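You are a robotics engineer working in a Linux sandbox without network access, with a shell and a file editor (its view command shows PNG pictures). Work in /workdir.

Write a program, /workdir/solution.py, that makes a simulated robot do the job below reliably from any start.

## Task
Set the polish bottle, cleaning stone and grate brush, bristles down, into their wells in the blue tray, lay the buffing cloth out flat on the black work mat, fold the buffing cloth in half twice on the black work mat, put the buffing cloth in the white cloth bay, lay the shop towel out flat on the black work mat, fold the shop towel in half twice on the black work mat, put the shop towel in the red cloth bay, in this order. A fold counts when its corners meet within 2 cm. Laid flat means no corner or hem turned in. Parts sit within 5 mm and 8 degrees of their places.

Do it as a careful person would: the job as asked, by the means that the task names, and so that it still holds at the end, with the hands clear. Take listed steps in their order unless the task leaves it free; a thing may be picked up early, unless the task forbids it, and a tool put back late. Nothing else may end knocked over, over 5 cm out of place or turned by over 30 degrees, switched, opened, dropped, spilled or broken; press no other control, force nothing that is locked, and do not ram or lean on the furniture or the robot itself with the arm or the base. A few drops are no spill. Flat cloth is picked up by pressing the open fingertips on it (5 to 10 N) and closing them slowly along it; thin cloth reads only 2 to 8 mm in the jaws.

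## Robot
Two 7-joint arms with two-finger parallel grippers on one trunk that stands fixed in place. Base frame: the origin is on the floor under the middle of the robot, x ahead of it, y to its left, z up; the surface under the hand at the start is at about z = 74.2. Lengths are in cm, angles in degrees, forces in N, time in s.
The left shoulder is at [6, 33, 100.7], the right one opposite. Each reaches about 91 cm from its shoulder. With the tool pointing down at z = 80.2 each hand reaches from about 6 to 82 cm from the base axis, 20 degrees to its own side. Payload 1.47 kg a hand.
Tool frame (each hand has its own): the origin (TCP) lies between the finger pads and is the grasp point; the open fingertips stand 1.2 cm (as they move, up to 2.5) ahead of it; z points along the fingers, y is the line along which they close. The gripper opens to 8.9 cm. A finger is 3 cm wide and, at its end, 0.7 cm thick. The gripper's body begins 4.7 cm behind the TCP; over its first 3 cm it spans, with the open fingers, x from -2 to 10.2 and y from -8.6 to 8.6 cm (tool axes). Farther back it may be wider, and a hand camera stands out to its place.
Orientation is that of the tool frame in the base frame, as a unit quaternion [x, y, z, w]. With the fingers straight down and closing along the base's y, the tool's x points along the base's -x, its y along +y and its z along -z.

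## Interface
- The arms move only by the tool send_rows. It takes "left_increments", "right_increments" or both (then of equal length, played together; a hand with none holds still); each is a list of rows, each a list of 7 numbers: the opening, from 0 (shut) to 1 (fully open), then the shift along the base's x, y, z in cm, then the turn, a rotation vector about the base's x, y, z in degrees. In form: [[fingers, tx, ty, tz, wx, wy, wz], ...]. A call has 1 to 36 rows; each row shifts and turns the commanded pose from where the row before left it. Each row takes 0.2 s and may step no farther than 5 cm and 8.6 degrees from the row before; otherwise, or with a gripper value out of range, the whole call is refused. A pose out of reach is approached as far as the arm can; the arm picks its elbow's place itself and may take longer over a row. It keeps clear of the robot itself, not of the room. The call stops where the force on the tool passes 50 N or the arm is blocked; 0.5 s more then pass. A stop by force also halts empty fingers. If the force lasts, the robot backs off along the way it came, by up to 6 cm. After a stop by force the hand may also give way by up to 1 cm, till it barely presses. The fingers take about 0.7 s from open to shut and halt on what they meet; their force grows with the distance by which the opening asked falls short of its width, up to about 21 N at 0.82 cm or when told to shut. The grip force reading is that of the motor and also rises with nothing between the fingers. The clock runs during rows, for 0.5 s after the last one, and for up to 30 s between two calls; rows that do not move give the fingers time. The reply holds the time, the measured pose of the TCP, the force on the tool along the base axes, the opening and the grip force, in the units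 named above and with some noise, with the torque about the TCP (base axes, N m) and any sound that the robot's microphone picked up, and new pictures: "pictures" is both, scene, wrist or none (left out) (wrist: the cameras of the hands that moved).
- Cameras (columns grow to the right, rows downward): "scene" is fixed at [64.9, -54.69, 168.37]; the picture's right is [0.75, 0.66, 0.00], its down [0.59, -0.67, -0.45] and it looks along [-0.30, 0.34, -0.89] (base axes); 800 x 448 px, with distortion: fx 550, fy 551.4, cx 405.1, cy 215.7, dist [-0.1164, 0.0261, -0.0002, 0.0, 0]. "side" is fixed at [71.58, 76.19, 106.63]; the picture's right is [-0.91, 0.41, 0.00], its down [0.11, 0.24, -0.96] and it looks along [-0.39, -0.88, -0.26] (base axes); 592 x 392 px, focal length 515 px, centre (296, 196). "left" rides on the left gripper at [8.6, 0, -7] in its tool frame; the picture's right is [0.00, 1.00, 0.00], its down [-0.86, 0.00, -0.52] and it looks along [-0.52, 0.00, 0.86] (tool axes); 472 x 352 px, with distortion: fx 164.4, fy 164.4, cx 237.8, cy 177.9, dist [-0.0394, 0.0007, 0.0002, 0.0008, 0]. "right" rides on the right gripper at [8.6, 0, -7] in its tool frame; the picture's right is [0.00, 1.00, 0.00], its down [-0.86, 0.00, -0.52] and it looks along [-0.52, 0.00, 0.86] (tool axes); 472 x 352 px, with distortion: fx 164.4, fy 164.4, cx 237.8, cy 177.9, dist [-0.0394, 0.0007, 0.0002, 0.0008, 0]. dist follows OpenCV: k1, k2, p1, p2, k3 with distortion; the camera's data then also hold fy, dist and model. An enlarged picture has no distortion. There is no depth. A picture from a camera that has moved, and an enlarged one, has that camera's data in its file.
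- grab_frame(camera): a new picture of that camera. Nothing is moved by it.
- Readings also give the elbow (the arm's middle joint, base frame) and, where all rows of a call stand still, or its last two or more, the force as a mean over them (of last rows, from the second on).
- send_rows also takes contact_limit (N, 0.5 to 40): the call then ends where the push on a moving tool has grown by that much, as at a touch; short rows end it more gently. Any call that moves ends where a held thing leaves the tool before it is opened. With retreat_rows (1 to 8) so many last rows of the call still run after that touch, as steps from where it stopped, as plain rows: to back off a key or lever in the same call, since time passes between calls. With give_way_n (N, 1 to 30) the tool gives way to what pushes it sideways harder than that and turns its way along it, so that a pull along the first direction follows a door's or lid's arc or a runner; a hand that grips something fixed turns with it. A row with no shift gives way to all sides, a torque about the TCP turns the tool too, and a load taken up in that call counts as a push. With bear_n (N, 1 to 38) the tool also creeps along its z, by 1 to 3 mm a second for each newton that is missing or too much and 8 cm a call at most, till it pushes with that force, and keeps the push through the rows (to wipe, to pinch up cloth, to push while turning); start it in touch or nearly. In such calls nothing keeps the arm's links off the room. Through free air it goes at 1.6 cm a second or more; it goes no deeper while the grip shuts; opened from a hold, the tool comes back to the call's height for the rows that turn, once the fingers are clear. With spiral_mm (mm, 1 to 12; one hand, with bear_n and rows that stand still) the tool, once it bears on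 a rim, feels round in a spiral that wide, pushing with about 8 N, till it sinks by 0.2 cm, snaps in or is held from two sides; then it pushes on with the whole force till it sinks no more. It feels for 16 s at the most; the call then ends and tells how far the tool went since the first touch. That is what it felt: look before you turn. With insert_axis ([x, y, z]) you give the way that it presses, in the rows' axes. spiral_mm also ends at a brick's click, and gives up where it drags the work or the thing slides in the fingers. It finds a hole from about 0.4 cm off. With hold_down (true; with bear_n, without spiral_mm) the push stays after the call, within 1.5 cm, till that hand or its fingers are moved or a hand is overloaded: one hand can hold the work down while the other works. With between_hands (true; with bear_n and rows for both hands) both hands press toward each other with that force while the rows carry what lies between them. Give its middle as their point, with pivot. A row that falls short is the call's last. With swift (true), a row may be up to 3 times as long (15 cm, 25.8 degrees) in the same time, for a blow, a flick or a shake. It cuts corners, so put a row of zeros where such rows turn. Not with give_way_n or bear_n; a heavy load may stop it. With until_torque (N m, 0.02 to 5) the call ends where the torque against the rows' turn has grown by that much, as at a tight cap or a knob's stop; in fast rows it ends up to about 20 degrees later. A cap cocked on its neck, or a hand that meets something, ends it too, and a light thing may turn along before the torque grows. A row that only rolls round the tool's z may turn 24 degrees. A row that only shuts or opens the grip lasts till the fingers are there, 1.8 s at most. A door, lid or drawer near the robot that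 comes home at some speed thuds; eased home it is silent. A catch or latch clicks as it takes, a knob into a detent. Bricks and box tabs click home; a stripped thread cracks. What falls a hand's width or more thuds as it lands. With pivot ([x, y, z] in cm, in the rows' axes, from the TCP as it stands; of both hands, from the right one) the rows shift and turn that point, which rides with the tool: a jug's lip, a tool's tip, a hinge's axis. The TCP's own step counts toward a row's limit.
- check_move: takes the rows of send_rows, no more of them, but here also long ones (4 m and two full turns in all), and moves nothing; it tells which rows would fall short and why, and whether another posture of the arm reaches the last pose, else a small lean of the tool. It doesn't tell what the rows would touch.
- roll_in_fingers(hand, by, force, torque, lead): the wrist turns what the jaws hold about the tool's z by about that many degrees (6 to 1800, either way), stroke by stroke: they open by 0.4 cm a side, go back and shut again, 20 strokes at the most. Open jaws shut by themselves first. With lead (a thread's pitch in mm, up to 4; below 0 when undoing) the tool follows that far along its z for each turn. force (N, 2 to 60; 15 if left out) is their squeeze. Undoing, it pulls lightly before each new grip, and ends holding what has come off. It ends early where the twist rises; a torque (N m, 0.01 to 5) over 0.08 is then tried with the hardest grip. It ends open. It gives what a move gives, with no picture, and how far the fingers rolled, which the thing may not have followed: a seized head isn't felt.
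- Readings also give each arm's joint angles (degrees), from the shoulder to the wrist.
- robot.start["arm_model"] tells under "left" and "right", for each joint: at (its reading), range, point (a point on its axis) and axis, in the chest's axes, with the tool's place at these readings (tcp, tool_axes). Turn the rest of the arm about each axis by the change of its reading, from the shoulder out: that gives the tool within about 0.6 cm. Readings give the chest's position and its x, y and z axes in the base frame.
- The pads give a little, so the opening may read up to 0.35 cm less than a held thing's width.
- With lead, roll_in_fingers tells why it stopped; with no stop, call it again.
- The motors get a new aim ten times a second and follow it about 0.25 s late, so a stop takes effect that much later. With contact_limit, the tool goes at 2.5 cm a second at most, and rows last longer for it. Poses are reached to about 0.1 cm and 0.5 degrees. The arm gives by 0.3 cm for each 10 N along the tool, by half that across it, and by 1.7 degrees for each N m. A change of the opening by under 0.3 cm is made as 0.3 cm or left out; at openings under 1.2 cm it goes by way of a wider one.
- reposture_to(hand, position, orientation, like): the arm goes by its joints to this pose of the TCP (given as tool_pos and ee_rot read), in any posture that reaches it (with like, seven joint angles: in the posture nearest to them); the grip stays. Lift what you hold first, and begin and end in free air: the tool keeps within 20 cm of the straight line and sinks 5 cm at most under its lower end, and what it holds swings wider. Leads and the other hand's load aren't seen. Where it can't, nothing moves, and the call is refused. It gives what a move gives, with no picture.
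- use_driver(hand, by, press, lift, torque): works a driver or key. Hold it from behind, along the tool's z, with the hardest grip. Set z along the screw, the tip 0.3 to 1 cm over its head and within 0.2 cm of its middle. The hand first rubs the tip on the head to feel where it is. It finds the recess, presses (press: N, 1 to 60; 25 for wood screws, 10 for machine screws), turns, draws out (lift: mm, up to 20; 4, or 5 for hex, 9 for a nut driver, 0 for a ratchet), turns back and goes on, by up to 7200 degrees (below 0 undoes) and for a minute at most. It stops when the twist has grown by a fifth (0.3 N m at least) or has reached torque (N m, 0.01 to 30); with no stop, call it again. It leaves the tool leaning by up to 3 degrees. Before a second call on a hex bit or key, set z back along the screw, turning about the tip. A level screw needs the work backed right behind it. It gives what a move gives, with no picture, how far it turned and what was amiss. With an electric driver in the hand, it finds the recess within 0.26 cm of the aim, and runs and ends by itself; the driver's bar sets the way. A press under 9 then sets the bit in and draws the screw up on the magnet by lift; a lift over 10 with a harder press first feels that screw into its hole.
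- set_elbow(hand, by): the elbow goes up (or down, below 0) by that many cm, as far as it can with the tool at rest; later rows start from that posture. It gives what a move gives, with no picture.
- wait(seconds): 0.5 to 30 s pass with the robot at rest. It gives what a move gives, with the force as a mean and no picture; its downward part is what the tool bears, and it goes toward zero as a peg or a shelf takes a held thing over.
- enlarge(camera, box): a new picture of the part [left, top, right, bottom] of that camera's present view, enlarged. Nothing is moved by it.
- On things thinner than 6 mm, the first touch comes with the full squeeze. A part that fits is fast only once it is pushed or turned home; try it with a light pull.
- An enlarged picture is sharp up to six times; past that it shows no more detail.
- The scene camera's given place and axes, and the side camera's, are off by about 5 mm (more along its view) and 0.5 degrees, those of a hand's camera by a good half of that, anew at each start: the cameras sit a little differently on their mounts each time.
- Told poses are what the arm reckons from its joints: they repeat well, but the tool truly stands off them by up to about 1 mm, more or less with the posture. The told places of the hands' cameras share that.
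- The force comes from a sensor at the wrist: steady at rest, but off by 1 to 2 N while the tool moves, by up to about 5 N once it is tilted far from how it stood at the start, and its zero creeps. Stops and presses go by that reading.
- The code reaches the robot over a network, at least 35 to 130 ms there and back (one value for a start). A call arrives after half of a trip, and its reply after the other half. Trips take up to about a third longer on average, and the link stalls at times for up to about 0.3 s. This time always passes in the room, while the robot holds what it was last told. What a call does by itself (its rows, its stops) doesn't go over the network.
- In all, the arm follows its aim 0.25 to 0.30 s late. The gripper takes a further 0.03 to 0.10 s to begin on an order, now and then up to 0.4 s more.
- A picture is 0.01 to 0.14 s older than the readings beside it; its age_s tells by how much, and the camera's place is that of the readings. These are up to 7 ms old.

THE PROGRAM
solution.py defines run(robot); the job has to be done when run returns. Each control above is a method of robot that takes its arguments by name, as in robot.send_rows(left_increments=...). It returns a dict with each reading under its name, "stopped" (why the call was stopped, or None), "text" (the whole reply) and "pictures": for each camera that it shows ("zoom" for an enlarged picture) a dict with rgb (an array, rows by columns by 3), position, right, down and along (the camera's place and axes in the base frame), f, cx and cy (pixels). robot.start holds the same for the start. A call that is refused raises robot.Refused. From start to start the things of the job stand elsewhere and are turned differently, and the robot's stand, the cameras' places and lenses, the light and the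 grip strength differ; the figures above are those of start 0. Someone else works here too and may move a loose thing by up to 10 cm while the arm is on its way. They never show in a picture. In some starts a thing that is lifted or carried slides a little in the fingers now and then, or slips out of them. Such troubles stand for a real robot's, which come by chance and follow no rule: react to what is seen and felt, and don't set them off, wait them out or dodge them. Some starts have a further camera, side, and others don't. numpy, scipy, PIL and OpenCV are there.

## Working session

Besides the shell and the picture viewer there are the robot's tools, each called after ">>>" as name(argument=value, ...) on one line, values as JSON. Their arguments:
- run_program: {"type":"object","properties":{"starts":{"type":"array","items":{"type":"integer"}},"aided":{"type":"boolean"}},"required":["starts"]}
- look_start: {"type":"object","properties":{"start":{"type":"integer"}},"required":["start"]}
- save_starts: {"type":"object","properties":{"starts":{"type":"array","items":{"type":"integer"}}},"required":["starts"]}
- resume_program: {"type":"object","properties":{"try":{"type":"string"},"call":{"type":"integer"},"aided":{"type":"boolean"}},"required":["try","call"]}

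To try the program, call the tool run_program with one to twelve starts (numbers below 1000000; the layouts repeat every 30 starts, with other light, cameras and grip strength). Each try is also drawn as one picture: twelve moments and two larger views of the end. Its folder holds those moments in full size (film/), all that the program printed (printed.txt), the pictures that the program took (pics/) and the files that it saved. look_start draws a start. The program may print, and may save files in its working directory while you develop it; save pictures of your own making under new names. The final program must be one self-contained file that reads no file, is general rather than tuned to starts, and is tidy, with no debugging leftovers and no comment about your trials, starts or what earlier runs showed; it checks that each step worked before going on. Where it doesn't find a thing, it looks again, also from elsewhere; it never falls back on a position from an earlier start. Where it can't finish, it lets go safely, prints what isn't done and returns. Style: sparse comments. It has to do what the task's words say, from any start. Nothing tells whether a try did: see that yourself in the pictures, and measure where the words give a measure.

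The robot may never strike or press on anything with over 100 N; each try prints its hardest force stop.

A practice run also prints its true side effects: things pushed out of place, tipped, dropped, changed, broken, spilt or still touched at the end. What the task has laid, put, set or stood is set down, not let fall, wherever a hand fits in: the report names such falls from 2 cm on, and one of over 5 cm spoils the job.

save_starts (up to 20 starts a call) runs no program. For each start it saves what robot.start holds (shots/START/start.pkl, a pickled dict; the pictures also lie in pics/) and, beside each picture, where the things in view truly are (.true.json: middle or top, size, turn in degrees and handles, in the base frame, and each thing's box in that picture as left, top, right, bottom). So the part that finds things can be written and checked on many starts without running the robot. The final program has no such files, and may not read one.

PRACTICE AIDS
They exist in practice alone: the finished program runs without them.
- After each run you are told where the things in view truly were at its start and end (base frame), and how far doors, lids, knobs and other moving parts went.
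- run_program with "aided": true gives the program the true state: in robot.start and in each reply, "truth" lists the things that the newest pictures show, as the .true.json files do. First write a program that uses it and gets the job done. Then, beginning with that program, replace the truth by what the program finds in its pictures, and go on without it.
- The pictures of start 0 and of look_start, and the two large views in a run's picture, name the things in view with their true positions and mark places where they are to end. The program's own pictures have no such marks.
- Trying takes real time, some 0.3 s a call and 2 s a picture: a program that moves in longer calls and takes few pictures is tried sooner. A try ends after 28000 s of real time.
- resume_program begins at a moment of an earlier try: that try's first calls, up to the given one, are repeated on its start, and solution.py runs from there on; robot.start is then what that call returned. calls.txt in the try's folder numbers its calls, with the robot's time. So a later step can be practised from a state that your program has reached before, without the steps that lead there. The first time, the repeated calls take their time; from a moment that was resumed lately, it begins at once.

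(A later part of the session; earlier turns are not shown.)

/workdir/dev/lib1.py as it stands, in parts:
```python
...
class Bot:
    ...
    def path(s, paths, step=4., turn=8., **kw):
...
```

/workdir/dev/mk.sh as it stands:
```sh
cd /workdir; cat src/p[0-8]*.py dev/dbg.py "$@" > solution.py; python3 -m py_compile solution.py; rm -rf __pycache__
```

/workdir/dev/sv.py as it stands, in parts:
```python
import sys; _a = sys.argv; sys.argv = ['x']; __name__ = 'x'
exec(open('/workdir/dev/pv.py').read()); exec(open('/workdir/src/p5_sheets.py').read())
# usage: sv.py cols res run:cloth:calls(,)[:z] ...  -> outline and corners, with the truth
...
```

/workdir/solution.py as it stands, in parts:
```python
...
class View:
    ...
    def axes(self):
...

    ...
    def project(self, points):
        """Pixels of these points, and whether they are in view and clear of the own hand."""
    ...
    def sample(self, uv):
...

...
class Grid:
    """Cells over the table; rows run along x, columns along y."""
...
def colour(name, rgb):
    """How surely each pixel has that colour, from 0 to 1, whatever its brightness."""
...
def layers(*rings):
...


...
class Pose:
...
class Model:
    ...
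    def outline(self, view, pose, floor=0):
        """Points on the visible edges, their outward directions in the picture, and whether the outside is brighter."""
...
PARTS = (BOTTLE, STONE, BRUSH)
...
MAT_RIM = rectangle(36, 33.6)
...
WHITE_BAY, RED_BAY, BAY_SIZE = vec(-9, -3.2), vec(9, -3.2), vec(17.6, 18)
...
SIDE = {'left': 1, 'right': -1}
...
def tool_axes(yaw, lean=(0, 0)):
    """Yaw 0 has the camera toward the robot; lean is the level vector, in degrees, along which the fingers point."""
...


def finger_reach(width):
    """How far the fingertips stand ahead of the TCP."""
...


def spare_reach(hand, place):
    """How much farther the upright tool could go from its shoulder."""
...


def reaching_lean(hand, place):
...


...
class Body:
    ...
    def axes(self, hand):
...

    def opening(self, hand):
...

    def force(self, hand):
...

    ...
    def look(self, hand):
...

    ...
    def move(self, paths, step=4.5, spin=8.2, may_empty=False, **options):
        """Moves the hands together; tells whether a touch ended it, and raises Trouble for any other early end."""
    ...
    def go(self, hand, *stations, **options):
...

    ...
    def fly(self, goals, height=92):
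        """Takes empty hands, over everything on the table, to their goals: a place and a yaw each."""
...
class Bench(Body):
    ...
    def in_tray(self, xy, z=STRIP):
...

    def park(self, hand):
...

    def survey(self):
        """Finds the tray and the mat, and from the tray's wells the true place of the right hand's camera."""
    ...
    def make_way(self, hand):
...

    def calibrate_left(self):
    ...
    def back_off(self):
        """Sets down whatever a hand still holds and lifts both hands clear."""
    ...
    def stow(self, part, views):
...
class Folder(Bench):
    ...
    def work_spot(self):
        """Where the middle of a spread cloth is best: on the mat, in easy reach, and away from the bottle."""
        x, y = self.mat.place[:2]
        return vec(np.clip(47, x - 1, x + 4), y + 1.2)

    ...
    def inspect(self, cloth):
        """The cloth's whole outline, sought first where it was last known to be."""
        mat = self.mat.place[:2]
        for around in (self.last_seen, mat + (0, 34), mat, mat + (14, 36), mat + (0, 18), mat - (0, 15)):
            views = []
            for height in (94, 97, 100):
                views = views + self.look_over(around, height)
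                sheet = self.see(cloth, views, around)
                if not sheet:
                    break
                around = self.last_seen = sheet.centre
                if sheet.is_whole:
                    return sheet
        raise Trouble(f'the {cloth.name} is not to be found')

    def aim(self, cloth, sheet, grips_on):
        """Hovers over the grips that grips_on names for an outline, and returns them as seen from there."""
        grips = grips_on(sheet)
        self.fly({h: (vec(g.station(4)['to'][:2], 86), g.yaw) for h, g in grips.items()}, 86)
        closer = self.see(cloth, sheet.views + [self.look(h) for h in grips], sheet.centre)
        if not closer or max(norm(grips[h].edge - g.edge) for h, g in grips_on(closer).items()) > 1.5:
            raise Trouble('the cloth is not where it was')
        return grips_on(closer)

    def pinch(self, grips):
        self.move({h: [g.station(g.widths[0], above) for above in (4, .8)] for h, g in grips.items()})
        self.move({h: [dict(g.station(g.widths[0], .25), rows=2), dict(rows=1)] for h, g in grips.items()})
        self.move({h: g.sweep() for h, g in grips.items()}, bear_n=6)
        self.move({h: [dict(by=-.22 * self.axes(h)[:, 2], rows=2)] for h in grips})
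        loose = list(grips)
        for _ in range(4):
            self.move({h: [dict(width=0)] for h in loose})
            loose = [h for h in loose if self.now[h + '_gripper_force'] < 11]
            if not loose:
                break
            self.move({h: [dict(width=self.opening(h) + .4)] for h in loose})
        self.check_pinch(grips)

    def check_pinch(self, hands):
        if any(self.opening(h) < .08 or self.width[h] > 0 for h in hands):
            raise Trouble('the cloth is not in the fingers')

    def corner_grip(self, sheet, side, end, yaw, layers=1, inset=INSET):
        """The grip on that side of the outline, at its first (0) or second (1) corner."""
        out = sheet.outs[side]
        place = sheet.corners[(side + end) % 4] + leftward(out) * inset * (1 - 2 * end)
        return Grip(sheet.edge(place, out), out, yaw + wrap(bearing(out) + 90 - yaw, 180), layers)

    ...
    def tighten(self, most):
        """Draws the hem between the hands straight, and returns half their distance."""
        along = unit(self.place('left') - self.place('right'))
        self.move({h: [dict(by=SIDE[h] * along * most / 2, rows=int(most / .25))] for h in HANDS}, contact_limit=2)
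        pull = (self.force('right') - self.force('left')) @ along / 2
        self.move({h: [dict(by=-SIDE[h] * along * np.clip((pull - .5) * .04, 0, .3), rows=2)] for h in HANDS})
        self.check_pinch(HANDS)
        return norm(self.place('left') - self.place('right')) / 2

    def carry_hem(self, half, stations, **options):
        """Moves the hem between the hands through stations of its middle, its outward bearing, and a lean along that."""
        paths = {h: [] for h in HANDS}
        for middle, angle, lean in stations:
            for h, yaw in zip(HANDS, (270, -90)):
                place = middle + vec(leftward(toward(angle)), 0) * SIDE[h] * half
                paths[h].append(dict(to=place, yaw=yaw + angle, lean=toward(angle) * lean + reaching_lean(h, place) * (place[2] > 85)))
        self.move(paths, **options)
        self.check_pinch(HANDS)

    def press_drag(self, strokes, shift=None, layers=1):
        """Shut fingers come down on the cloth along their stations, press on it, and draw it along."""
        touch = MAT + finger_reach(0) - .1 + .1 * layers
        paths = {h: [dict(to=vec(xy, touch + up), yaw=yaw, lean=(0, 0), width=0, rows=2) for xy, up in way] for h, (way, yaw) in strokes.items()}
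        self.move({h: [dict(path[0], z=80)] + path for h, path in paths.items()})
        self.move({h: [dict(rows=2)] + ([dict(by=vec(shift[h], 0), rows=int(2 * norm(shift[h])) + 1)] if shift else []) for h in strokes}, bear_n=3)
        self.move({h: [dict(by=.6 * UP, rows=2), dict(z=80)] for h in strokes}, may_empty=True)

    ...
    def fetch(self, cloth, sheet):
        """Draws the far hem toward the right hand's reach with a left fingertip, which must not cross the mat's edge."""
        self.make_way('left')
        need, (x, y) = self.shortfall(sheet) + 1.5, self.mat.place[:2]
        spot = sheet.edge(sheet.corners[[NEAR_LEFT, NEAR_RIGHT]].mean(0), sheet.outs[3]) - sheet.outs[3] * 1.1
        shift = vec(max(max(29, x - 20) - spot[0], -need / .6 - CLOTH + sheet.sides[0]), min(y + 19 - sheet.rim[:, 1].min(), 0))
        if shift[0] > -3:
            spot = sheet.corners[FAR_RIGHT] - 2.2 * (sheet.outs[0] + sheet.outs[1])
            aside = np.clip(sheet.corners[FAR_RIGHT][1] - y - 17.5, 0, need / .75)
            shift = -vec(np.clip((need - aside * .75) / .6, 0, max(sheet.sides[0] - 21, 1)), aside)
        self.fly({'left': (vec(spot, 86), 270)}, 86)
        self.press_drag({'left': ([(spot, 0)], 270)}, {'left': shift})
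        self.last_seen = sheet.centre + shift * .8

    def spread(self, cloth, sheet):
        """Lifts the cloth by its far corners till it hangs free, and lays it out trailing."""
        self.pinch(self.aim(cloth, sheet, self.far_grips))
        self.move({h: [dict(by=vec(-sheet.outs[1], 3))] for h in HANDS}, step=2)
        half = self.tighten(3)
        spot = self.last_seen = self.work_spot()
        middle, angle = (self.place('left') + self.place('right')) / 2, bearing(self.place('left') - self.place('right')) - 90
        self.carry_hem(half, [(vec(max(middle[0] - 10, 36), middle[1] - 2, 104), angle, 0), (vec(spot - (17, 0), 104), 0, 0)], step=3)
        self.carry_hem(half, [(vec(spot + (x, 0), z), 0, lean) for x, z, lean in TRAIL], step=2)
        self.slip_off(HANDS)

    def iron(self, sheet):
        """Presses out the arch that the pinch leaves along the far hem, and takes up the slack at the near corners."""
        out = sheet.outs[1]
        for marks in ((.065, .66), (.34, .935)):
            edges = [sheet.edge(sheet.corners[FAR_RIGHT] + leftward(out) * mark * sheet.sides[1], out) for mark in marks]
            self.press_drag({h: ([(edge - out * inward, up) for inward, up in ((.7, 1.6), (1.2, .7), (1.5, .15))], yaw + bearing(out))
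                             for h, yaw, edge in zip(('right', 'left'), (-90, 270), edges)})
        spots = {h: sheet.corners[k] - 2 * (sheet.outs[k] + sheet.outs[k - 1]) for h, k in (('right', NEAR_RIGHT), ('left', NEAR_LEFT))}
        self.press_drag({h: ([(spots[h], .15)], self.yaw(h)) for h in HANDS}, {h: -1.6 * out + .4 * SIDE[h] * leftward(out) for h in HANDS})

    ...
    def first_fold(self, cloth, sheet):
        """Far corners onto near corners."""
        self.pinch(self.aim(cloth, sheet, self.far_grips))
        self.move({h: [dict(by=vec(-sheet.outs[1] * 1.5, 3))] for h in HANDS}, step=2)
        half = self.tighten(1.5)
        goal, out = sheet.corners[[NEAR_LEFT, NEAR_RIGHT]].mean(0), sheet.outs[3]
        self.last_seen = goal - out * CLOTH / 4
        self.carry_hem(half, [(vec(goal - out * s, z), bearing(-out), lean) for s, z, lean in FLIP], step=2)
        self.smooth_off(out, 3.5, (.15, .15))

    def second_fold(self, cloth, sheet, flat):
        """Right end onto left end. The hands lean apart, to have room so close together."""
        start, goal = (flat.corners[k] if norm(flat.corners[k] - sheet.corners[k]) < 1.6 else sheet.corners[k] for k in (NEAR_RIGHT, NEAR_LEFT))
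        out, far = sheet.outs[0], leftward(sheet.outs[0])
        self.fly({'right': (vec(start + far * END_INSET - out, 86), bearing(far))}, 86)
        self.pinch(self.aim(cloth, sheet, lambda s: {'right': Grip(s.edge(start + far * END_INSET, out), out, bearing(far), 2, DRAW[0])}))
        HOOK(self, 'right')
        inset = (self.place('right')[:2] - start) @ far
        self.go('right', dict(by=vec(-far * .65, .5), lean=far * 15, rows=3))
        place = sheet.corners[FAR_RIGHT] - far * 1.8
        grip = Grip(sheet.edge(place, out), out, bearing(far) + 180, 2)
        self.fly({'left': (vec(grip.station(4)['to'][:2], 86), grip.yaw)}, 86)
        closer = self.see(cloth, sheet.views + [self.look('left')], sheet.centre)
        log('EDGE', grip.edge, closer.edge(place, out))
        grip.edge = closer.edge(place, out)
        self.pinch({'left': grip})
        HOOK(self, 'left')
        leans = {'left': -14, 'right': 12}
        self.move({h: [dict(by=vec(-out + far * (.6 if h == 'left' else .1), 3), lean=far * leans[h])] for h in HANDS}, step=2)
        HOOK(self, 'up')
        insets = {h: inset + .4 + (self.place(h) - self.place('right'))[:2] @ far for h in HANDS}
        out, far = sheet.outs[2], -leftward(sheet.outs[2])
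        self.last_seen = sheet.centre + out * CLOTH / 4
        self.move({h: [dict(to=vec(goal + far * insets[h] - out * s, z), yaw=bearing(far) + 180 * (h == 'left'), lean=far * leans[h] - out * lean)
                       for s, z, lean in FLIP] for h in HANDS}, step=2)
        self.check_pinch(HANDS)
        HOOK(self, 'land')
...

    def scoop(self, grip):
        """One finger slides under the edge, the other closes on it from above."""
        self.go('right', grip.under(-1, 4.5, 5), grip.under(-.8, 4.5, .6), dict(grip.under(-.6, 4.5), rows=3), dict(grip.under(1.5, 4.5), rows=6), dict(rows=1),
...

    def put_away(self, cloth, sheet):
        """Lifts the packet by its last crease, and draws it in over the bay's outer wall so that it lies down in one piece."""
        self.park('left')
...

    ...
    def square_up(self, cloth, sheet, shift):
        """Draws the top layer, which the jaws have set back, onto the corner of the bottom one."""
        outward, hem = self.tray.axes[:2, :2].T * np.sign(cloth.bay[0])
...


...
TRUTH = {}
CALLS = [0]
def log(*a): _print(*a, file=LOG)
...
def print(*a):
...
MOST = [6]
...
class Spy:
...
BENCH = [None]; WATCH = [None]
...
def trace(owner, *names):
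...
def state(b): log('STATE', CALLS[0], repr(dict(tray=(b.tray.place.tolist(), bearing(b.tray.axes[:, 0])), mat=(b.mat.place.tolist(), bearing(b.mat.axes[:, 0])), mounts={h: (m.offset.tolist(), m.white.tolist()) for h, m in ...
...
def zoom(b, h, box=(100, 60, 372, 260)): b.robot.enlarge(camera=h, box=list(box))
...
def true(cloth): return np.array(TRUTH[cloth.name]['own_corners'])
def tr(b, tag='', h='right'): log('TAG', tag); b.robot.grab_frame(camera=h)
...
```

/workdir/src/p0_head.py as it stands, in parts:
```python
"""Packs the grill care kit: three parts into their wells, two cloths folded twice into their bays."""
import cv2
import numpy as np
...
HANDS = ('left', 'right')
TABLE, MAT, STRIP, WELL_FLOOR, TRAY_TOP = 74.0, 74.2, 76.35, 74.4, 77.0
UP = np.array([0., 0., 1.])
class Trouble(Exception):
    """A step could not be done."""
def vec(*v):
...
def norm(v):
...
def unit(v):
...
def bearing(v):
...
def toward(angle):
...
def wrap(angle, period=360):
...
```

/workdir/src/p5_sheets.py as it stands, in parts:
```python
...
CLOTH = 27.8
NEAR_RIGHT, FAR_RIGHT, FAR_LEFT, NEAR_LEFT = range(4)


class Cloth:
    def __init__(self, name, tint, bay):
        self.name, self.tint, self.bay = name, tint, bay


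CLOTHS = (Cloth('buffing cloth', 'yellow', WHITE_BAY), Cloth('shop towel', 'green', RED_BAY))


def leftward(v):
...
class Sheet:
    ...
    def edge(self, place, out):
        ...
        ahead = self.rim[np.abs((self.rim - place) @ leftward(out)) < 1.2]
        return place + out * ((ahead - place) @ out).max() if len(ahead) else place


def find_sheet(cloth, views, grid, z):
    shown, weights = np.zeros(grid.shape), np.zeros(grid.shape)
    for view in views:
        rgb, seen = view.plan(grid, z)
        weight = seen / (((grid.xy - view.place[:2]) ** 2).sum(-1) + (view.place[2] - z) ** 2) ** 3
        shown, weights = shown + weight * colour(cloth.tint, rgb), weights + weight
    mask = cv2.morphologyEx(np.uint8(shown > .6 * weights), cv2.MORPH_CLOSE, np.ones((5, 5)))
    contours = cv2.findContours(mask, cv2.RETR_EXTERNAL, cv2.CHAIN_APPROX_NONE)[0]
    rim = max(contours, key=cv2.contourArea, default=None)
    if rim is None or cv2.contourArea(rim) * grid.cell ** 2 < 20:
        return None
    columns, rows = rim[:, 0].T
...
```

```bash
cd /workdir; cp src/p6_cloth.py dev/p6_092.py; python3 - <<'E'
s=open('src/p5_sheets.py').read()
s=s.replace('''class Cloth:
    def __init__(self, name, tint, bay):
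        self.name, self.tint, self.bay = name, tint, bay


CLOTHS = (Cloth('buffing cloth', 'yellow', WHITE_BAY), Cloth('shop towel', 'green', RED_BAY))
''','''LONG_BITE, SHORT_BITE = 3.4, 1.7


class Cloth:
    """Two layers are pinched with a long bite where the edge lies flat, with a short one where it curls up."""

    def __init__(self, name, tint, bay, bites):
        self.name, self.tint, self.bay, self.bites = name, tint, bay, bites


CLOTHS = (Cloth('buffing cloth', 'yellow', WHITE_BAY, (LONG_BITE, SHORT_BITE)), Cloth('shop towel', 'green', RED_BAY, (SHORT_BITE, LONG_BITE)))
''').replace("range(4)\n\n\nLONG","range(4)\nLONG")
s=s.replace('''        return place + out * ((ahead - place) @ out).max() if len(ahead) else place
''','''        return place + out * ((ahead - place) @ out).max() if len(ahead) else place

    def mirror(self, point, side):
        """Where a point comes to lie when it is folded over a crease along this side."""
        out, first, second = self.outs[side], self.corners[side], self.corners[(side + 1) % 4]
        marks = np.array([self.edge(place, out) - first for place in np.linspace(first, second, 13)[2:-2]])
        slope, offset = np.polyfit(marks @ leftward(out), marks @ out, 1)
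        normal = unit(out - leftward(out) * slope)
        return point - 2 * normal * ((point - first - out * offset) @ normal)

    def measures(self, depth, width, play):
        """Whether it is a rectangle so deep, away from the robot, and so wide."""
        return np.abs(self.sides - (depth, width, depth, width)).max() < play and self.gaps.max() < play + .3
''')
open('src/p5_sheets.py','w').write(s)
E
cat > src/p6_cloth.py <<'E'


# ---------------------------------------------------------------- handling cloth

INSET = 1.7
# Paths of the hands: distance along the way, height, lean.
TRAIL = ((-12, 101.5, 0), (5.6, 84, 10), (9.6, 79.3, 28), (10.2, 77.1, 35))
FLIP = ((20.8, 83.5, 0), (15.9, 86.5, 0), (9.9, 85, 5), (6, 80.5, 12), (2.3, 78.3, 12))
LIFT_OFF = ((1.5, 81.4, 20), (5, 85.9, 5), (9, 88.9, 0), (10, 93.4, 0), (10, 104, 0))
SLIDE_IN = ((8.5, 100, 15), (11.5, 95, 30), (10.5, 91, 30), (4, 86.5, 30), (-.5, 82.5, 30), (-6.2, 77.8, 30))
TUNE = dict(crimp=1.6, bend=0, skew=.6, inset=0, square=(2.5, 1.4))


class Grip:
    """A pinch at a cloth's edge: the inner finger rests on the cloth, the outer one sweeps the edge toward it."""

    def __init__(self, edge, out, yaw, layers=1, bite=LONG_BITE - .1):
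        self.edge, self.out, self.yaw, self.layers, self.bite = edge, out, yaw, layers, bite
        self.widths = np.linspace(bite + 1.3, .7, 10)

    def pose(self, width, lean, inward, height, finger):
        """The station that has the tip of the inner (1) or outer (-1) finger so far inward of the edge, and so high."""
        _, across, along = tool_axes(self.yaw, -self.out * lean).T
        tip = vec(self.edge - self.out * inward, MAT + height)
        place = tip - along * finger_reach(width) + finger * across * np.sign(across[:2] @ self.out) * width / 2
        return dict(to=place, yaw=self.yaw, lean=-self.out * lean, width=width)

    def station(self, width, above=0):
        """The hand leans just enough for the outer finger to reach the mat beside the cloth."""
        drop, steepest = (.11, 2.5) if self.layers == 1 else (.19, 6)
        return self.pose(width, min(np.degrees(drop / (width + .7)), steepest), self.bite, drop - .1 + above, 1)

    def under(self, inward, width, above=0):
        return self.pose(width, 35, inward, .45 + above, -1)

    def sweep(self):
        stations = [self.station(width) for width in self.widths]
        return [dict(rows=3)] + [dict(by=(b['to'] - a['to']) * (1, 1, 0), lean=b['lean'], width=b['width']) for a, b in zip(stations, stations[1:])]


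class Folder(Bench):
    def __init__(self, robot):
        super().__init__(robot)
        self.last_seen = None

    def work_spot(self):
        """Where the middle of a spread cloth is best: on the mat, in easy reach, and away from the bottle."""
        x, y = self.mat.place[:2]
        return vec(np.clip(47, x - 1, x + 1.6), y + 1)

    def see(self, cloth, views, around):
        low = np.maximum(around - 26, self.mat.place[:2] - (23, 50))
        high = np.minimum(around + 26, self.mat.place[:2] + (40, 59))
        return find_sheet(cloth, views, Grid(low, high, .15), MAT + .1)

    def look_over(self, around, height):
        x, y = np.clip(around[0], 40, 56), around[1]
        if y > self.mat.place[1] + 12:
            self.make_way('left')
            goals = {'left': (vec(x, y, height + 8), 270)}
        elif y < self.mat.place[1] - 20:
            goals = {'right': (vec(max(around[0], 34), y + 6, height), -270)}
        else:
            y = max(y, self.mat.place[1] - 8)
            goals = {'left': (vec(x, y + 12, height), 270), 'right': (vec(x, y - 12, height), -90)}
        self.fly(goals, 92 if len(goals) == 1 else 90)
        return [self.look(hand) for hand in goals]

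    def inspect(self, cloth):
        """The cloth's whole outline, sought first where it was last known to be."""
        mat = self.mat.place[:2]
        for around in (self.last_seen, mat + (0, 34), mat, mat + (14, 36), mat + (0, 18), mat - (0, 15)):
            views = []
            for height in (94, 97, 100):
                views = views + self.look_over(around, height)
                sheet = self.see(cloth, views, around)
                if not sheet:
                    break
                around = self.last_seen = sheet.centre
                if sheet.is_whole:
                    return sheet
        raise Trouble(f'the {cloth.name} is not to be found')

    def aim(self, cloth, sheet, grips_on):
        """Hovers over the grips that grips_on names for an outline, and returns them as seen from there."""
        grips = grips_on(sheet)
        self.fly({h: (vec(g.station(4)['to'][:2], 86), g.yaw) for h, g in grips.items()}, 86)
        closer = self.see(cloth, sheet.views + [self.look(h) for h in grips], sheet.centre)
        if not closer or max(norm(grips[h].edge - g.edge) for h, g in grips_on(closer).items()) > 1.5:
            raise Trouble('the cloth is not where it was')
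        return grips_on(closer)

    def pinch(self, grips):
        self.move({h: [g.station(g.widths[0], above) for above in (4, .8)] for h, g in grips.items()})
        self.move({h: [dict(g.station(g.widths[0], .25), rows=2), dict(rows=1)] for h, g in grips.items()})
        self.move({h: g.sweep() for h, g in grips.items()}, bear_n=6, may_empty=True)
        self.move({h: [dict(by=-.22 * self.axes(h)[:, 2], rows=2)] for h in grips}, may_empty=True)
        self.shut(list(grips))

    def shut(self, hands):
        """Shuts the jaws hard: on soft cloth they may halt early, and then need a new run at it."""
        loose = hands
        for again in range(4):
            if again:
                self.move({h: [dict(width=self.opening(h) + .4)] for h in loose}, may_empty=True)
            self.move({h: [dict(width=0)] for h in loose}, may_empty=True)
            loose = [h for h in loose if self.now[h + '_gripper_force'] < 11]
            if not loose:
                break
        self.check_pinch(hands)

    def check_pinch(self, hands):
        if any(self.opening(h) < .08 or self.width[h] > 0 for h in hands):
            raise Trouble('the cloth is not in the fingers')

    def corner_grip(self, sheet, side, end, yaw):
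        """The grip on that side of the outline, at its first (0) or second (1) corner."""
        out = sheet.outs[side]
        place = sheet.corners[(side + end) % 4] + leftward(out) * INSET * (1 - 2 * end)
        return Grip(sheet.edge(place, out), out, yaw + wrap(bearing(out) + 90 - yaw, 180))

    def far_grips(self, sheet):
        return {'right': self.corner_grip(sheet, 1, 0, -90), 'left': self.corner_grip(sheet, 1, 1, 270)}

    def tighten(self, most):
        """Draws the hem between the hands straight, and returns half their distance."""
        along = unit(self.place('left') - self.place('right'))
        self.move({h: [dict(by=SIDE[h] * along * most / 2, rows=int(most / .25))] for h in HANDS}, contact_limit=2)
        pull = (self.force('right') - self.force('left')) @ along / 2
        self.move({h: [dict(by=-SIDE[h] * along * np.clip((pull - .5) * .04, 0, .3), rows=2)] for h in HANDS})
        self.check_pinch(HANDS)
        return norm(self.place('left') - self.place('right')) / 2

    def carry_hem(self, half, stations, **options):
        """Moves the hem between the hands through stations of its middle, its outward bearing, and a lean along that."""
        paths = {h: [] for h in HANDS}
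        for middle, angle, lean in stations:
            for h, yaw in zip(HANDS, (270, -90)):
                place = middle + vec(leftward(toward(angle)), 0) * SIDE[h] * half
                paths[h].append(dict(to=place, yaw=yaw + angle, lean=toward(angle) * lean + reaching_lean(h, place) * (place[2] > 85)))
        self.move(paths, **options)
        self.check_pinch(HANDS)

    def press_drag(self, strokes, shift=None, layers=1):
        """Shut fingers come down on the cloth along their stations, press on it, and draw it along."""
        touch = MAT + finger_reach(0) - .1 + .1 * layers
        paths = {h: [dict(to=vec(xy, touch + up), yaw=yaw, lean=(0, 0), width=0, rows=2) for xy, up in way] for h, (way, yaw) in strokes.items()}
        self.move({h: [dict(path[0], z=80)] + path for h, path in paths.items()}, may_empty=True)
        self.move({h: [dict(rows=2)] + ([dict(by=vec(shift[h], 0), rows=int(2 * norm(shift[h])) + 1)] if shift else []) for h in strokes}, bear_n=3, may_empty=True)
        self.move({h: [dict(by=.6 * UP, rows=2), dict(z=80)] for h in strokes}, may_empty=True)

    def slip_off(self, hands):
        self.move({h: [dict(width=1.8, rows=2), dict(by=-3 * self.axes(h)[:, 2], rows=2), dict(z=82, lean=(0, 0))] for h in hands}, may_empty=True)

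    def shortfall(self, sheet):
        return -spare_reach('right', self.far_grips(sheet)['right'].station(4)['to'])

    def fetch(self, sheet):
        """Draws the far hem toward the right hand's reach with a left fingertip, which must not cross the mat's edge."""
        self.make_way('left')
        need, (x, y) = self.shortfall(sheet) + 1.5, self.mat.place[:2]
        spot = sheet.edge(sheet.corners[[NEAR_LEFT, NEAR_RIGHT]].mean(0), sheet.outs[3]) - sheet.outs[3] * 1.1
        shift = vec(max(max(29, x - 20) - spot[0], -need / .6 - CLOTH + sheet.sides[0]), min(y + 19 - sheet.rim[:, 1].min(), 0))
        if shift[0] > -3:
            spot = sheet.corners[FAR_RIGHT] - 2.2 * (sheet.outs[0] + sheet.outs[1])
            aside = np.clip(sheet.corners[FAR_RIGHT][1] - y - 17.5, 0, need / .75)
            shift = -vec(np.clip((need - aside * .75) / .6, 0, max(sheet.sides[0] - 21, 1)), aside)
        self.fly({'left': (vec(spot, 86), 270)}, 86)
        self.press_drag({'left': ([(spot, 0)], 270)}, {'left': shift})
        self.last_seen = sheet.centre + shift * .8

    def spread(self, cloth, sheet):
        """Lifts the cloth by its far corners till it hangs free, and lays it out trailing."""
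        self.pinch(self.aim(cloth, sheet, self.far_grips))
        self.move({h: [dict(by=vec(-sheet.outs[1], 3))] for h in HANDS}, step=2)
        half = self.tighten(3)
        spot = self.last_seen = self.work_spot()
        middle, angle = (self.place('left') + self.place('right')) / 2, bearing(self.place('left') - self.place('right')) - 90
        self.carry_hem(half, [(vec(max(middle[0] - 10, 36), middle[1] - 2, 104), angle, 0), (vec(max(spot[0] - 17, 27.5), spot[1], 104), 0, 0)], step=3)
        self.carry_hem(half, [(vec(spot + (x, 0), z), 0, lean) for x, z, lean in TRAIL], step=2)
        self.slip_off(HANDS)

    def iron(self, sheet):
        """Presses out the arch that the pinch leaves along the far hem, and takes up the slack at the near corners."""
        out = sheet.outs[1]
        for marks in ((.065, .66), (.34, .935)):
            edges = [sheet.edge(sheet.corners[FAR_RIGHT] + leftward(out) * mark * sheet.sides[1], out) for mark in marks]
            self.press_drag({h: ([(edge - out * inward, up) for inward, up in ((.7, 1.6), (1.2, .7), (1.5, .15))], yaw + bearing(out))
                             for h, yaw, edge in zip(('right', 'left'), (-90, 270), edges)})
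        spots = {h: sheet.corners[k] - 2 * (sheet.outs[k] + sheet.outs[k - 1]) for h, k in (('right', NEAR_RIGHT), ('left', NEAR_LEFT))}
        self.press_drag({h: ([(spots[h], .15)], self.yaw(h)) for h in HANDS}, {h: -1.6 * out + .4 * SIDE[h] * leftward(out) for h in HANDS})

    def crimp(self, sheet):
        """Leaves a slight ridge by the near right corner, so that this layer will later rise in the pinch with the one above."""
        grip = self.corner_grip(sheet, 0, 0, 0)
        wide, narrow = (grip.pose(width, 0, LONG_BITE, .1, 1) for width in (2.8, 2.8 - TUNE['crimp']))
        self.fly({'right': (wide['to'] + 5 * UP, grip.yaw)}, 86)
        self.go('right', grip.pose(2.8, 0, LONG_BITE, .8, 1), dict(wide, rows=3))
        self.go('right', dict(rows=3), dict(by=(narrow['to'] - wide['to']) * (1, 1, 0), width=narrow['width'], rows=5), bear_n=6, may_empty=True)
        HOOK(self, 'crimping')
        self.go('right', dict(by=1.5 * UP, width=1.8, rows=2), dict(z=84), may_empty=True)
        HOOK(self, 'crimped')

    def smooth_off(self, ahead, strokes):
        """Lets a turned-over edge go, strokes it open with the trailing fingers by these lengths, and presses it down to these heights."""
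        paths = {}
        for h, (length, height) in strokes.items():
            low = MAT + finger_reach(2.4) + height
            paths[h] = [dict(by=vec(ahead * .8, 0), width=2.4, rows=2),
                        dict(by=vec(ahead * (length - 2.2), 0), z=low + 1, lean=self.lean(h) - ahead * (self.lean(h) @ ahead), rows=3),
                        dict(by=vec(ahead * 1.2, 0), z=low + .4, rows=3), dict(by=vec(ahead * .2, 0), z=low, rows=3), dict(rows=2),
                        dict(by=vec(ahead * .3, 1), rows=2), dict(z=82)]
        self.move(paths, may_empty=True)

    def first_fold(self, cloth, sheet):
        """Far corners onto near corners."""
        if cloth.bites[0] == LONG_BITE:
            self.crimp(sheet)
        self.pinch(self.aim(cloth, sheet, self.far_grips))
        self.move({h: [dict(by=vec(-sheet.outs[1] * 1.5, 3))] for h in HANDS}, step=2)
        half = self.tighten(1.5)
        out = sheet.outs[3]
        goal = sheet.corners[[NEAR_LEFT, NEAR_RIGHT]].mean(0) - out * TUNE['skew'] / 2
        self.last_seen = goal - out * CLOTH / 4
        self.carry_hem(half, [(vec(goal - out * s, z), bearing(-out) + TUNE['skew'] * 2.35, lean) for s, z, lean in FLIP], step=2)
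        self.smooth_off(out, {h: (3.5, .15) for h in HANDS})

    def first_misses(self, flat, sheet):
        """By how much the turned-over corners miss the lower ones: told by the crease, and sideways by the outline."""
        out, misses = flat.outs[3], {}
        right, left = ((sheet.corners[k] - flat.corners[k]) @ leftward(-out) for k in (NEAR_RIGHT, NEAR_LEFT))
        for h, upper, lower, loop in (('right', FAR_RIGHT, NEAR_RIGHT, .4), ('left', FAR_LEFT, NEAR_LEFT, 1.1)):
            beyond = (sheet.mirror(flat.corners[upper], 1) - flat.corners[lower]) @ out - loop
            misses[h] = out * beyond + leftward(-out) * (max(left - .2, 0) + min(right + .2, 0))
        return misses

    def true_up(self, flat, misses):
        """Draws the upper layer into place: by its hem where it falls short, near the crease where it overshoots."""
        out, spots = flat.outs[3], {}
        for h, k in (('right', NEAR_RIGHT), ('left', NEAR_LEFT)):
            spots[h] = flat.corners[k] + misses[h] - out * (9.5 if misses[h] @ out > 0 else 3.5) + leftward(out) * SIDE[h] * 3.5
        yaws = {'left': 270, 'right': -90}
        self.fly({h: (vec(spots[h], 84), yaws[h]) for h in HANDS}, 86)
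        self.press_drag({h: ([(spots[h], 1), (spots[h], .3)], yaws[h]) for h in HANDS}, {h: -m - unit(m) * min(norm(m) / 2, .6) for h, m in misses.items()}, 2)

    def second_fold(self, cloth, sheet, flat, bite):
        """Right end onto left end. The hands lean apart, to have room so close together."""
        start, goal = (flat.corners[k] if norm(flat.corners[k] - sheet.corners[k]) < 1.6 else sheet.corners[k] for k in (NEAR_RIGHT, NEAR_LEFT))
        out, far = sheet.outs[0], leftward(sheet.outs[0])
        self.pinch(self.aim(cloth, sheet, lambda s: {'right': Grip(s.edge(start + far * INSET, out), out, bearing(far), 2, bite)}))
        HOOK(self, 'right')
        inset = (self.place('right')[:2] - start) @ far
        if TUNE['bend'] and bite == LONG_BITE:
            here = self.place('right'); tips = here + self.axes('right')[:, 2] * finger_reach(0)
            self.go('right', dict(to=tips + .6 * UP - tool_axes(0, out * TUNE['bend'])[:, 2] * finger_reach(0), lean=out * TUNE['bend']), dict(rows=3), dict(to=here + .3 * UP, lean=(0, 0)))
        self.go('right', dict(by=vec(-far * .65, 0), z=77.3, lean=far * 15, rows=3))
        place = sheet.corners[FAR_RIGHT] - far * 1.8
        self.pinch(self.aim(cloth, sheet, lambda s: {'left': Grip(s.edge(place, out), out, bearing(far) + 180, 2, LONG_BITE)}))
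        HOOK(self, 'left')
        leans, bites = {'left': -14, 'right': 12}, {'left': LONG_BITE, 'right': bite}
        taken = {h: dict(to=self.place(h) + .3 * UP, lean=self.lean(h)) for h in HANDS}
        self.move({h: [dict(by=vec(-out + far * (.6 if h == 'left' else .1), 3), lean=far * leans[h])] for h in HANDS}, step=2)
        paths, ahead = {}, sheet.outs[2]
        for h in HANDS:
            across = -leftward(ahead)
            line = goal + across * (inset + TUNE['inset'] + (self.place(h) - self.place('right'))[:2] @ far)
            paths[h] = [dict(to=vec(line - ahead * (s + (LONG_BITE - bites[h]) * (s - CLOTH / 2) / 11), z), yaw=bearing(across) + 180 * (h == 'left'),
                             lean=across * leans[h] - ahead * lean) for s, z, lean in FLIP]
        self.move({h: path[:1] for h, path in paths.items()}, step=2)
        if self.shows(cloth, [start + far * a - out * b for a in (.6, 1.4, 2.2, 3) for b in (.6, 1.4, 2.2, 3, 3.8)]):
            self.move({h: [taken[h]] for h in HANDS}, step=2)
            raise Trouble('the lower layer stayed behind')
        self.last_seen = sheet.centre + ahead * CLOTH / 4
        self.move({h: path[1:] for h, path in paths.items()}, step=2)
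        self.check_pinch(HANDS)
        HOOK(self, 'land')
        self.smooth_off(ahead, {'left': (3.9, 1.2), 'right': (bite + .5, .45)})
        self.move({h: [dict(by=vec(-far * leans[h] / 3, 4), lean=(0, 0))] for h in HANDS})

    def shows(self, cloth, spots):
        """Whether the right hand's camera sees the cloth on some of these spots of the mat."""
        view = self.look('right')
        uv, seen = view.project(layers((spots, MAT + .1)))
        share = colour(cloth.tint, view.sample(uv[None]))[0] * seen
        log('RESULT   behind', share.sum(), seen.sum())
        return share.sum() > 3

    def scoop(self, grip):
        """One finger slides under the edge, the other closes on it from above."""
        self.go('right', grip.under(-1, 4.5, 5), grip.under(-.8, 4.5, .6), dict(grip.under(-.6, 4.5), rows=3), dict(grip.under(1.5, 4.5), rows=6), dict(rows=1),
                *[grip.under(inward, width) for inward, width in np.linspace((1.5, 4.5), (1.8, 1.3), 9)], dict(rows=1), may_empty=True)
        self.go('right', dict(grip.under(1.8, .4), width=0), may_empty=True)
        if self.now['right_gripper_force'] < 11:
            self.shut(['right'])
        self.check_pinch(['right'])

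    def put_away(self, cloth, sheet):
        """Lifts the packet by its last crease, and draws it in over the bay's outer wall so that it lies down in one piece."""
        self.park('left')
        out, side = sheet.outs[0], np.sign(cloth.bay[0])
        place = sheet.corners[NEAR_LEFT] + leftward(out) * 6.5 + out * 13
        self.scoop(self.aim(cloth, sheet, lambda s: {'right': Grip(s.edge(place, out), out, bearing(out) - 90 * side)})['right'])
        HOOK(self, 'scooped')
        here = self.place('right')[:2]
        self.go('right', *[dict(to=vec(here - out * back, z), lean=-out * lean) for back, z, lean in LIFT_OFF], step=2)
        bay, outward = self.in_tray(cloth.bay)[:2], self.tray.axes[:2, 0] * side
        self.go('right', dict(to=vec(max(bay[0], 40), bay[1] + 4, 104), yaw=bearing(self.tray.axes[:, 0]) - 270), step=3)
        self.last_seen = bay
        self.go('right', *[dict(to=vec(bay + outward * s, z), lean=outward * lean) for s, z, lean in SLIDE_IN], step=1.5)
        self.check_pinch(['right'])
        self.go('right', dict(by=vec(-outward * .4, .3), width=2.4, rows=2), dict(by=vec(-outward, 2), rows=3), dict(by=3 * UP), dict(z=92, lean=(0, 0)), may_empty=True)

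    def square_up(self, cloth, sheet, shift):
        """Draws the top layer, which the jaws have set back, onto the corner of the bottom one."""
        outward, hem = self.tray.axes[:2, :2].T * np.sign(cloth.bay[0])
        corner = sheet.corners[(sheet.corners @ (outward + hem)).argmax()]
        spot = corner - outward * (shift[0] + 2) - hem * (shift[1] + 2.3)
        yaw = bearing(self.tray.axes[:, 0]) - 270
        self.fly({'right': (vec(spot, 90), yaw)}, 90)
        self.press_drag({'right': ([(spot, 1.2), (spot, .3)], yaw)}, {'right': outward * shift[0] + hem * shift[1]}, 4)

    def lay_down(self):
        """Lowers whatever cloth the hands hold onto the mat, and lifts them clear."""
        holding = [h for h in HANDS if self.width[h] < .1 and self.opening(h) > .08]
        try:
            if holding and min(self.place(h)[2] for h in holding) > 81:
                shift = self.work_spot() - np.mean([self.place(h)[:2] for h in holding], 0)
                if norm(shift) > 20:
                    self.move({h: [dict(z=104, lean=(0, 0)), dict(by=vec(shift - (6, 0), 0))] for h in holding}, step=3)
                    shift = vec(12, 0)
                self.move({h: [dict(by=vec(shift * .8, 0), z=78.5)] for h in holding}, step=2)
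                self.last_seen = self.work_spot()
            low = [h for h in HANDS if self.place(h)[2] < 82]
            if low:
                self.slip_off(low)
        except Trouble as trouble:
            print(f'While letting go: {trouble}')
            self.back_off()

    def overhang(self, sheet, pose, size):
        return (np.abs((sheet.rim - pose.place[:2]) @ pose.axes[:2, :2]) - size / 2).max()

    def pack(self, cloth):
        """Takes the cloth from wherever it lies into its bay; each step is chosen by the outline that the last one left."""
        self.last_seen = self.mat.place[:2] + cloth.bay * (1.4, 0) + (3, 36)
        bay = Pose(self.in_tray(cloth.bay), self.tray.axes)
        flat, tries = None, Counter()
        while sum(tries.values()) < 24:
            try:
                sheet = self.inspect(cloth)
                on_mat = self.overhang(sheet, self.mat, 2 * MAT_RIM[0]) < .5 and self.shortfall(sheet) < 0
                if norm(sheet.centre - bay.place[:2]) < 8:
                    step = 'squared' if tries['square up'] else 'square up'
                elif on_mat and flat and sheet.measures(CLOTH / 2 + .5, CLOTH / 2 + .3, 2.5):
                    step = 'put away'
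                elif on_mat and flat and sheet.measures(CLOTH / 2 + .3, CLOTH + .2, 2.5):
                    misses = self.first_misses(flat, sheet)
                    log('RESULT   misses', misses)
                    step = 'true up' if max(map(norm, misses.values())) > 1.3 and tries['true up'] < 3 else 'second fold'
                elif on_mat and sheet.measures(CLOTH, CLOTH, .75) and sheet.area > 712:
                    step, flat = 'first fold', sheet
                elif on_mat and sheet.measures(CLOTH, CLOTH, 3.2) and tries['iron'] < 2 * tries['spread']:
                    step = 'iron'
                else:
                    step = 'fetch' if self.shortfall(sheet) > -.7 else 'spread'
                tries[step] += 1
                STEP(self, cloth, step, sheet)
                if step == 'squared':
                    return
                elif step == 'square up':
                    self.square_up(cloth, sheet, TUNE['square'])
                elif step == 'put away':
                    self.put_away(cloth, sheet)
                elif step == 'true up':
                    self.true_up(flat, misses)
                elif step == 'second fold':
                    self.second_fold(cloth, sheet, flat, cloth.bites[(tries[step] - 1) % 2])
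                elif step == 'first fold':
                    self.first_fold(cloth, sheet)
                elif step == 'iron':
                    self.iron(sheet)
                elif step == 'fetch':
                    self.fetch(sheet)
                else:
                    self.spread(cloth, sheet)
            except Trouble as trouble:
                print(f'{cloth.name}: {trouble}')
                tries['trouble'] += 1
                self.lay_down()
        raise Trouble(f'the {cloth.name} is not folded in its bay')
E
sed -i 's/^import cv2$/from collections import Counter\n\nimport cv2/' src/p0_head.py
cat > dev/r5.py <<'E'
trace(Folder, 'crimp', 'true_up', 'square_up', 'lay_down', 'iron')
CL = [0]; LAST = ['']
def HOOK(b, what):
    if what.startswith('crimp'):
        zoom(b, 'right', (170, 130, 302, 230)); tr(b); log('RESULT   hook', what, true(CL[0])[1], TRUTH[CL[0].name]['top_z']); return
    if what == 'right': zoom(b, 'right', (170, 130, 302, 230))
    log('RESULT   hook', what, 'op', b.opening('right'), b.opening('left'), 'gf', b.now['right_gripper_force'])
NAMES = {'iron': 'spread', 'first fold': 'flat', 'second fold': 'fold1', 'true up': 'skew', 'put away': 'fold2', 'square up': 'bay', 'squared': 'square'}
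def STEP(b, cloth, step, s):
    CL[0] = cloth; what = NAMES.get(step, 'to' + step); c = true(cloth); d = c[1:] - c[0]; J = lambda a: str(np.round(a, 1).tolist()).replace(' ', '')
    D = np.linalg.norm(c[:, None] - c, axis=-1); H = np.linalg.norm((c[:, None] - c)[..., :2], axis=-1)
    if what in ('fold2', 'bay', 'square'): line = f'c0 {J(c[0])} rel {J(d)} max {D.max():.1f} xy {H.max():.1f}'
    elif what in ('fold1', 'skew'): line = f'{J(c[2] - c[1])} {J(c[3] - c[0])} max {max(D[1, 2], D[0, 3]):.1f}'
    else: line = f"open {TRUTH[cloth.name]['lies_open']} top {TRUTH[cloth.name]['top_z']} {J(c)}"
    log('RESULT', cloth.tint, what, '#%d' % CALLS[0], line); log('RESULT   seen', f'area {s.area:.0f} sides {s.sides.round(1)} gaps {s.gaps.round(1)}'); state(b)
    if what == 'square': zoom(b, 'right', (120, 20, 352, 192))
def run(robot):
    b = Folder(Spy(robot)); BENCH[0] = b; MOST[0] = 8
    v = int(abs(robot.start['right_tool_pos'][0] * 100 + robot.start['left_tool_pos'][1] * 100)) % len(VARIANTS); TUNE.update(VARIANTS[v]); log('RESULT variant', VARIANTS[v])
    try:
        views = b.survey()
        for part in PARTS: b.stow(part, views)
        b.park('right'); b.calibrate_left(); state(b)
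        for cloth in CLOTHS: b.pack(cloth)
    except Exception: print(traceback.format_exc()[-100:]); log(traceback.format_exc())
VARIANTS = [dict(bend=0), dict(bend=40)]
E
sh dev/mk.sh dev/r5.py; python3 -m pyflakes solution.py 2>/dev/null | head
```

```text
(no output)
```

```bash
cd /workdir; ls; ls src dev | head -150; wc -l src/*.py
```

```text
dev
pics
runs
shots
solution.py
src
start0
view
dev:
dbg.py
e1.py
e10.py
e11.py
e12.py
e13.py
e14.py
e15.py
e16.py
e17.py
e18.py
e19.py
e2.py
e20.py
e21.py
e22.py
e23.py
e24.py
e25.py
e26.py
e27.py
e28.py
e29.py
e3.py
e4.py
e5.py
e6.py
e7.py
e8.py
e9.py
ey.py
geo.py
last.sh
lg.sh
lib0.py
lib1.py
mk.sh
mont.py
ms.sh
mt.py
ov.py
p6_092.py
p6_hang.py
p6_old.py
pin.sh
pk.py
pv.py
q.sh
r1.py
r2.py
r3.py
r4.py
r5.py
res.sh
rf.py
rs.sh
show.sh
states.py
summ.py
summ2.py
sv.py
t1.py
t2.py
t3.py
t4.py
t5.py
t6.py
t7.py
tw.py
vt.py
x1.py
x2.py
x3.py
x4.py
x5.py
x6.py
x7.py
x8.py
x9.py
y1.py
y2.py
y3.py
y4.py
y5.py
y6.py
y7.py
y8.py
y9.py
z1.py
z2.py
z3.py
z4.py
zm.sh
zs.sh
zz.sh

src:
p0_head.py
p1_vision.py
p2_things.py
p3_body.py
p4_parts.py
p5_sheets.py
p6_cloth.py
   44 src/p0_head.py
  270 src/p1_vision.py
   46 src/p2_things.py
  149 src/p3_body.py
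  335 src/p4_parts.py
   77 src/p5_sheets.py
  390 src/p6_cloth.py
 1311 total
```

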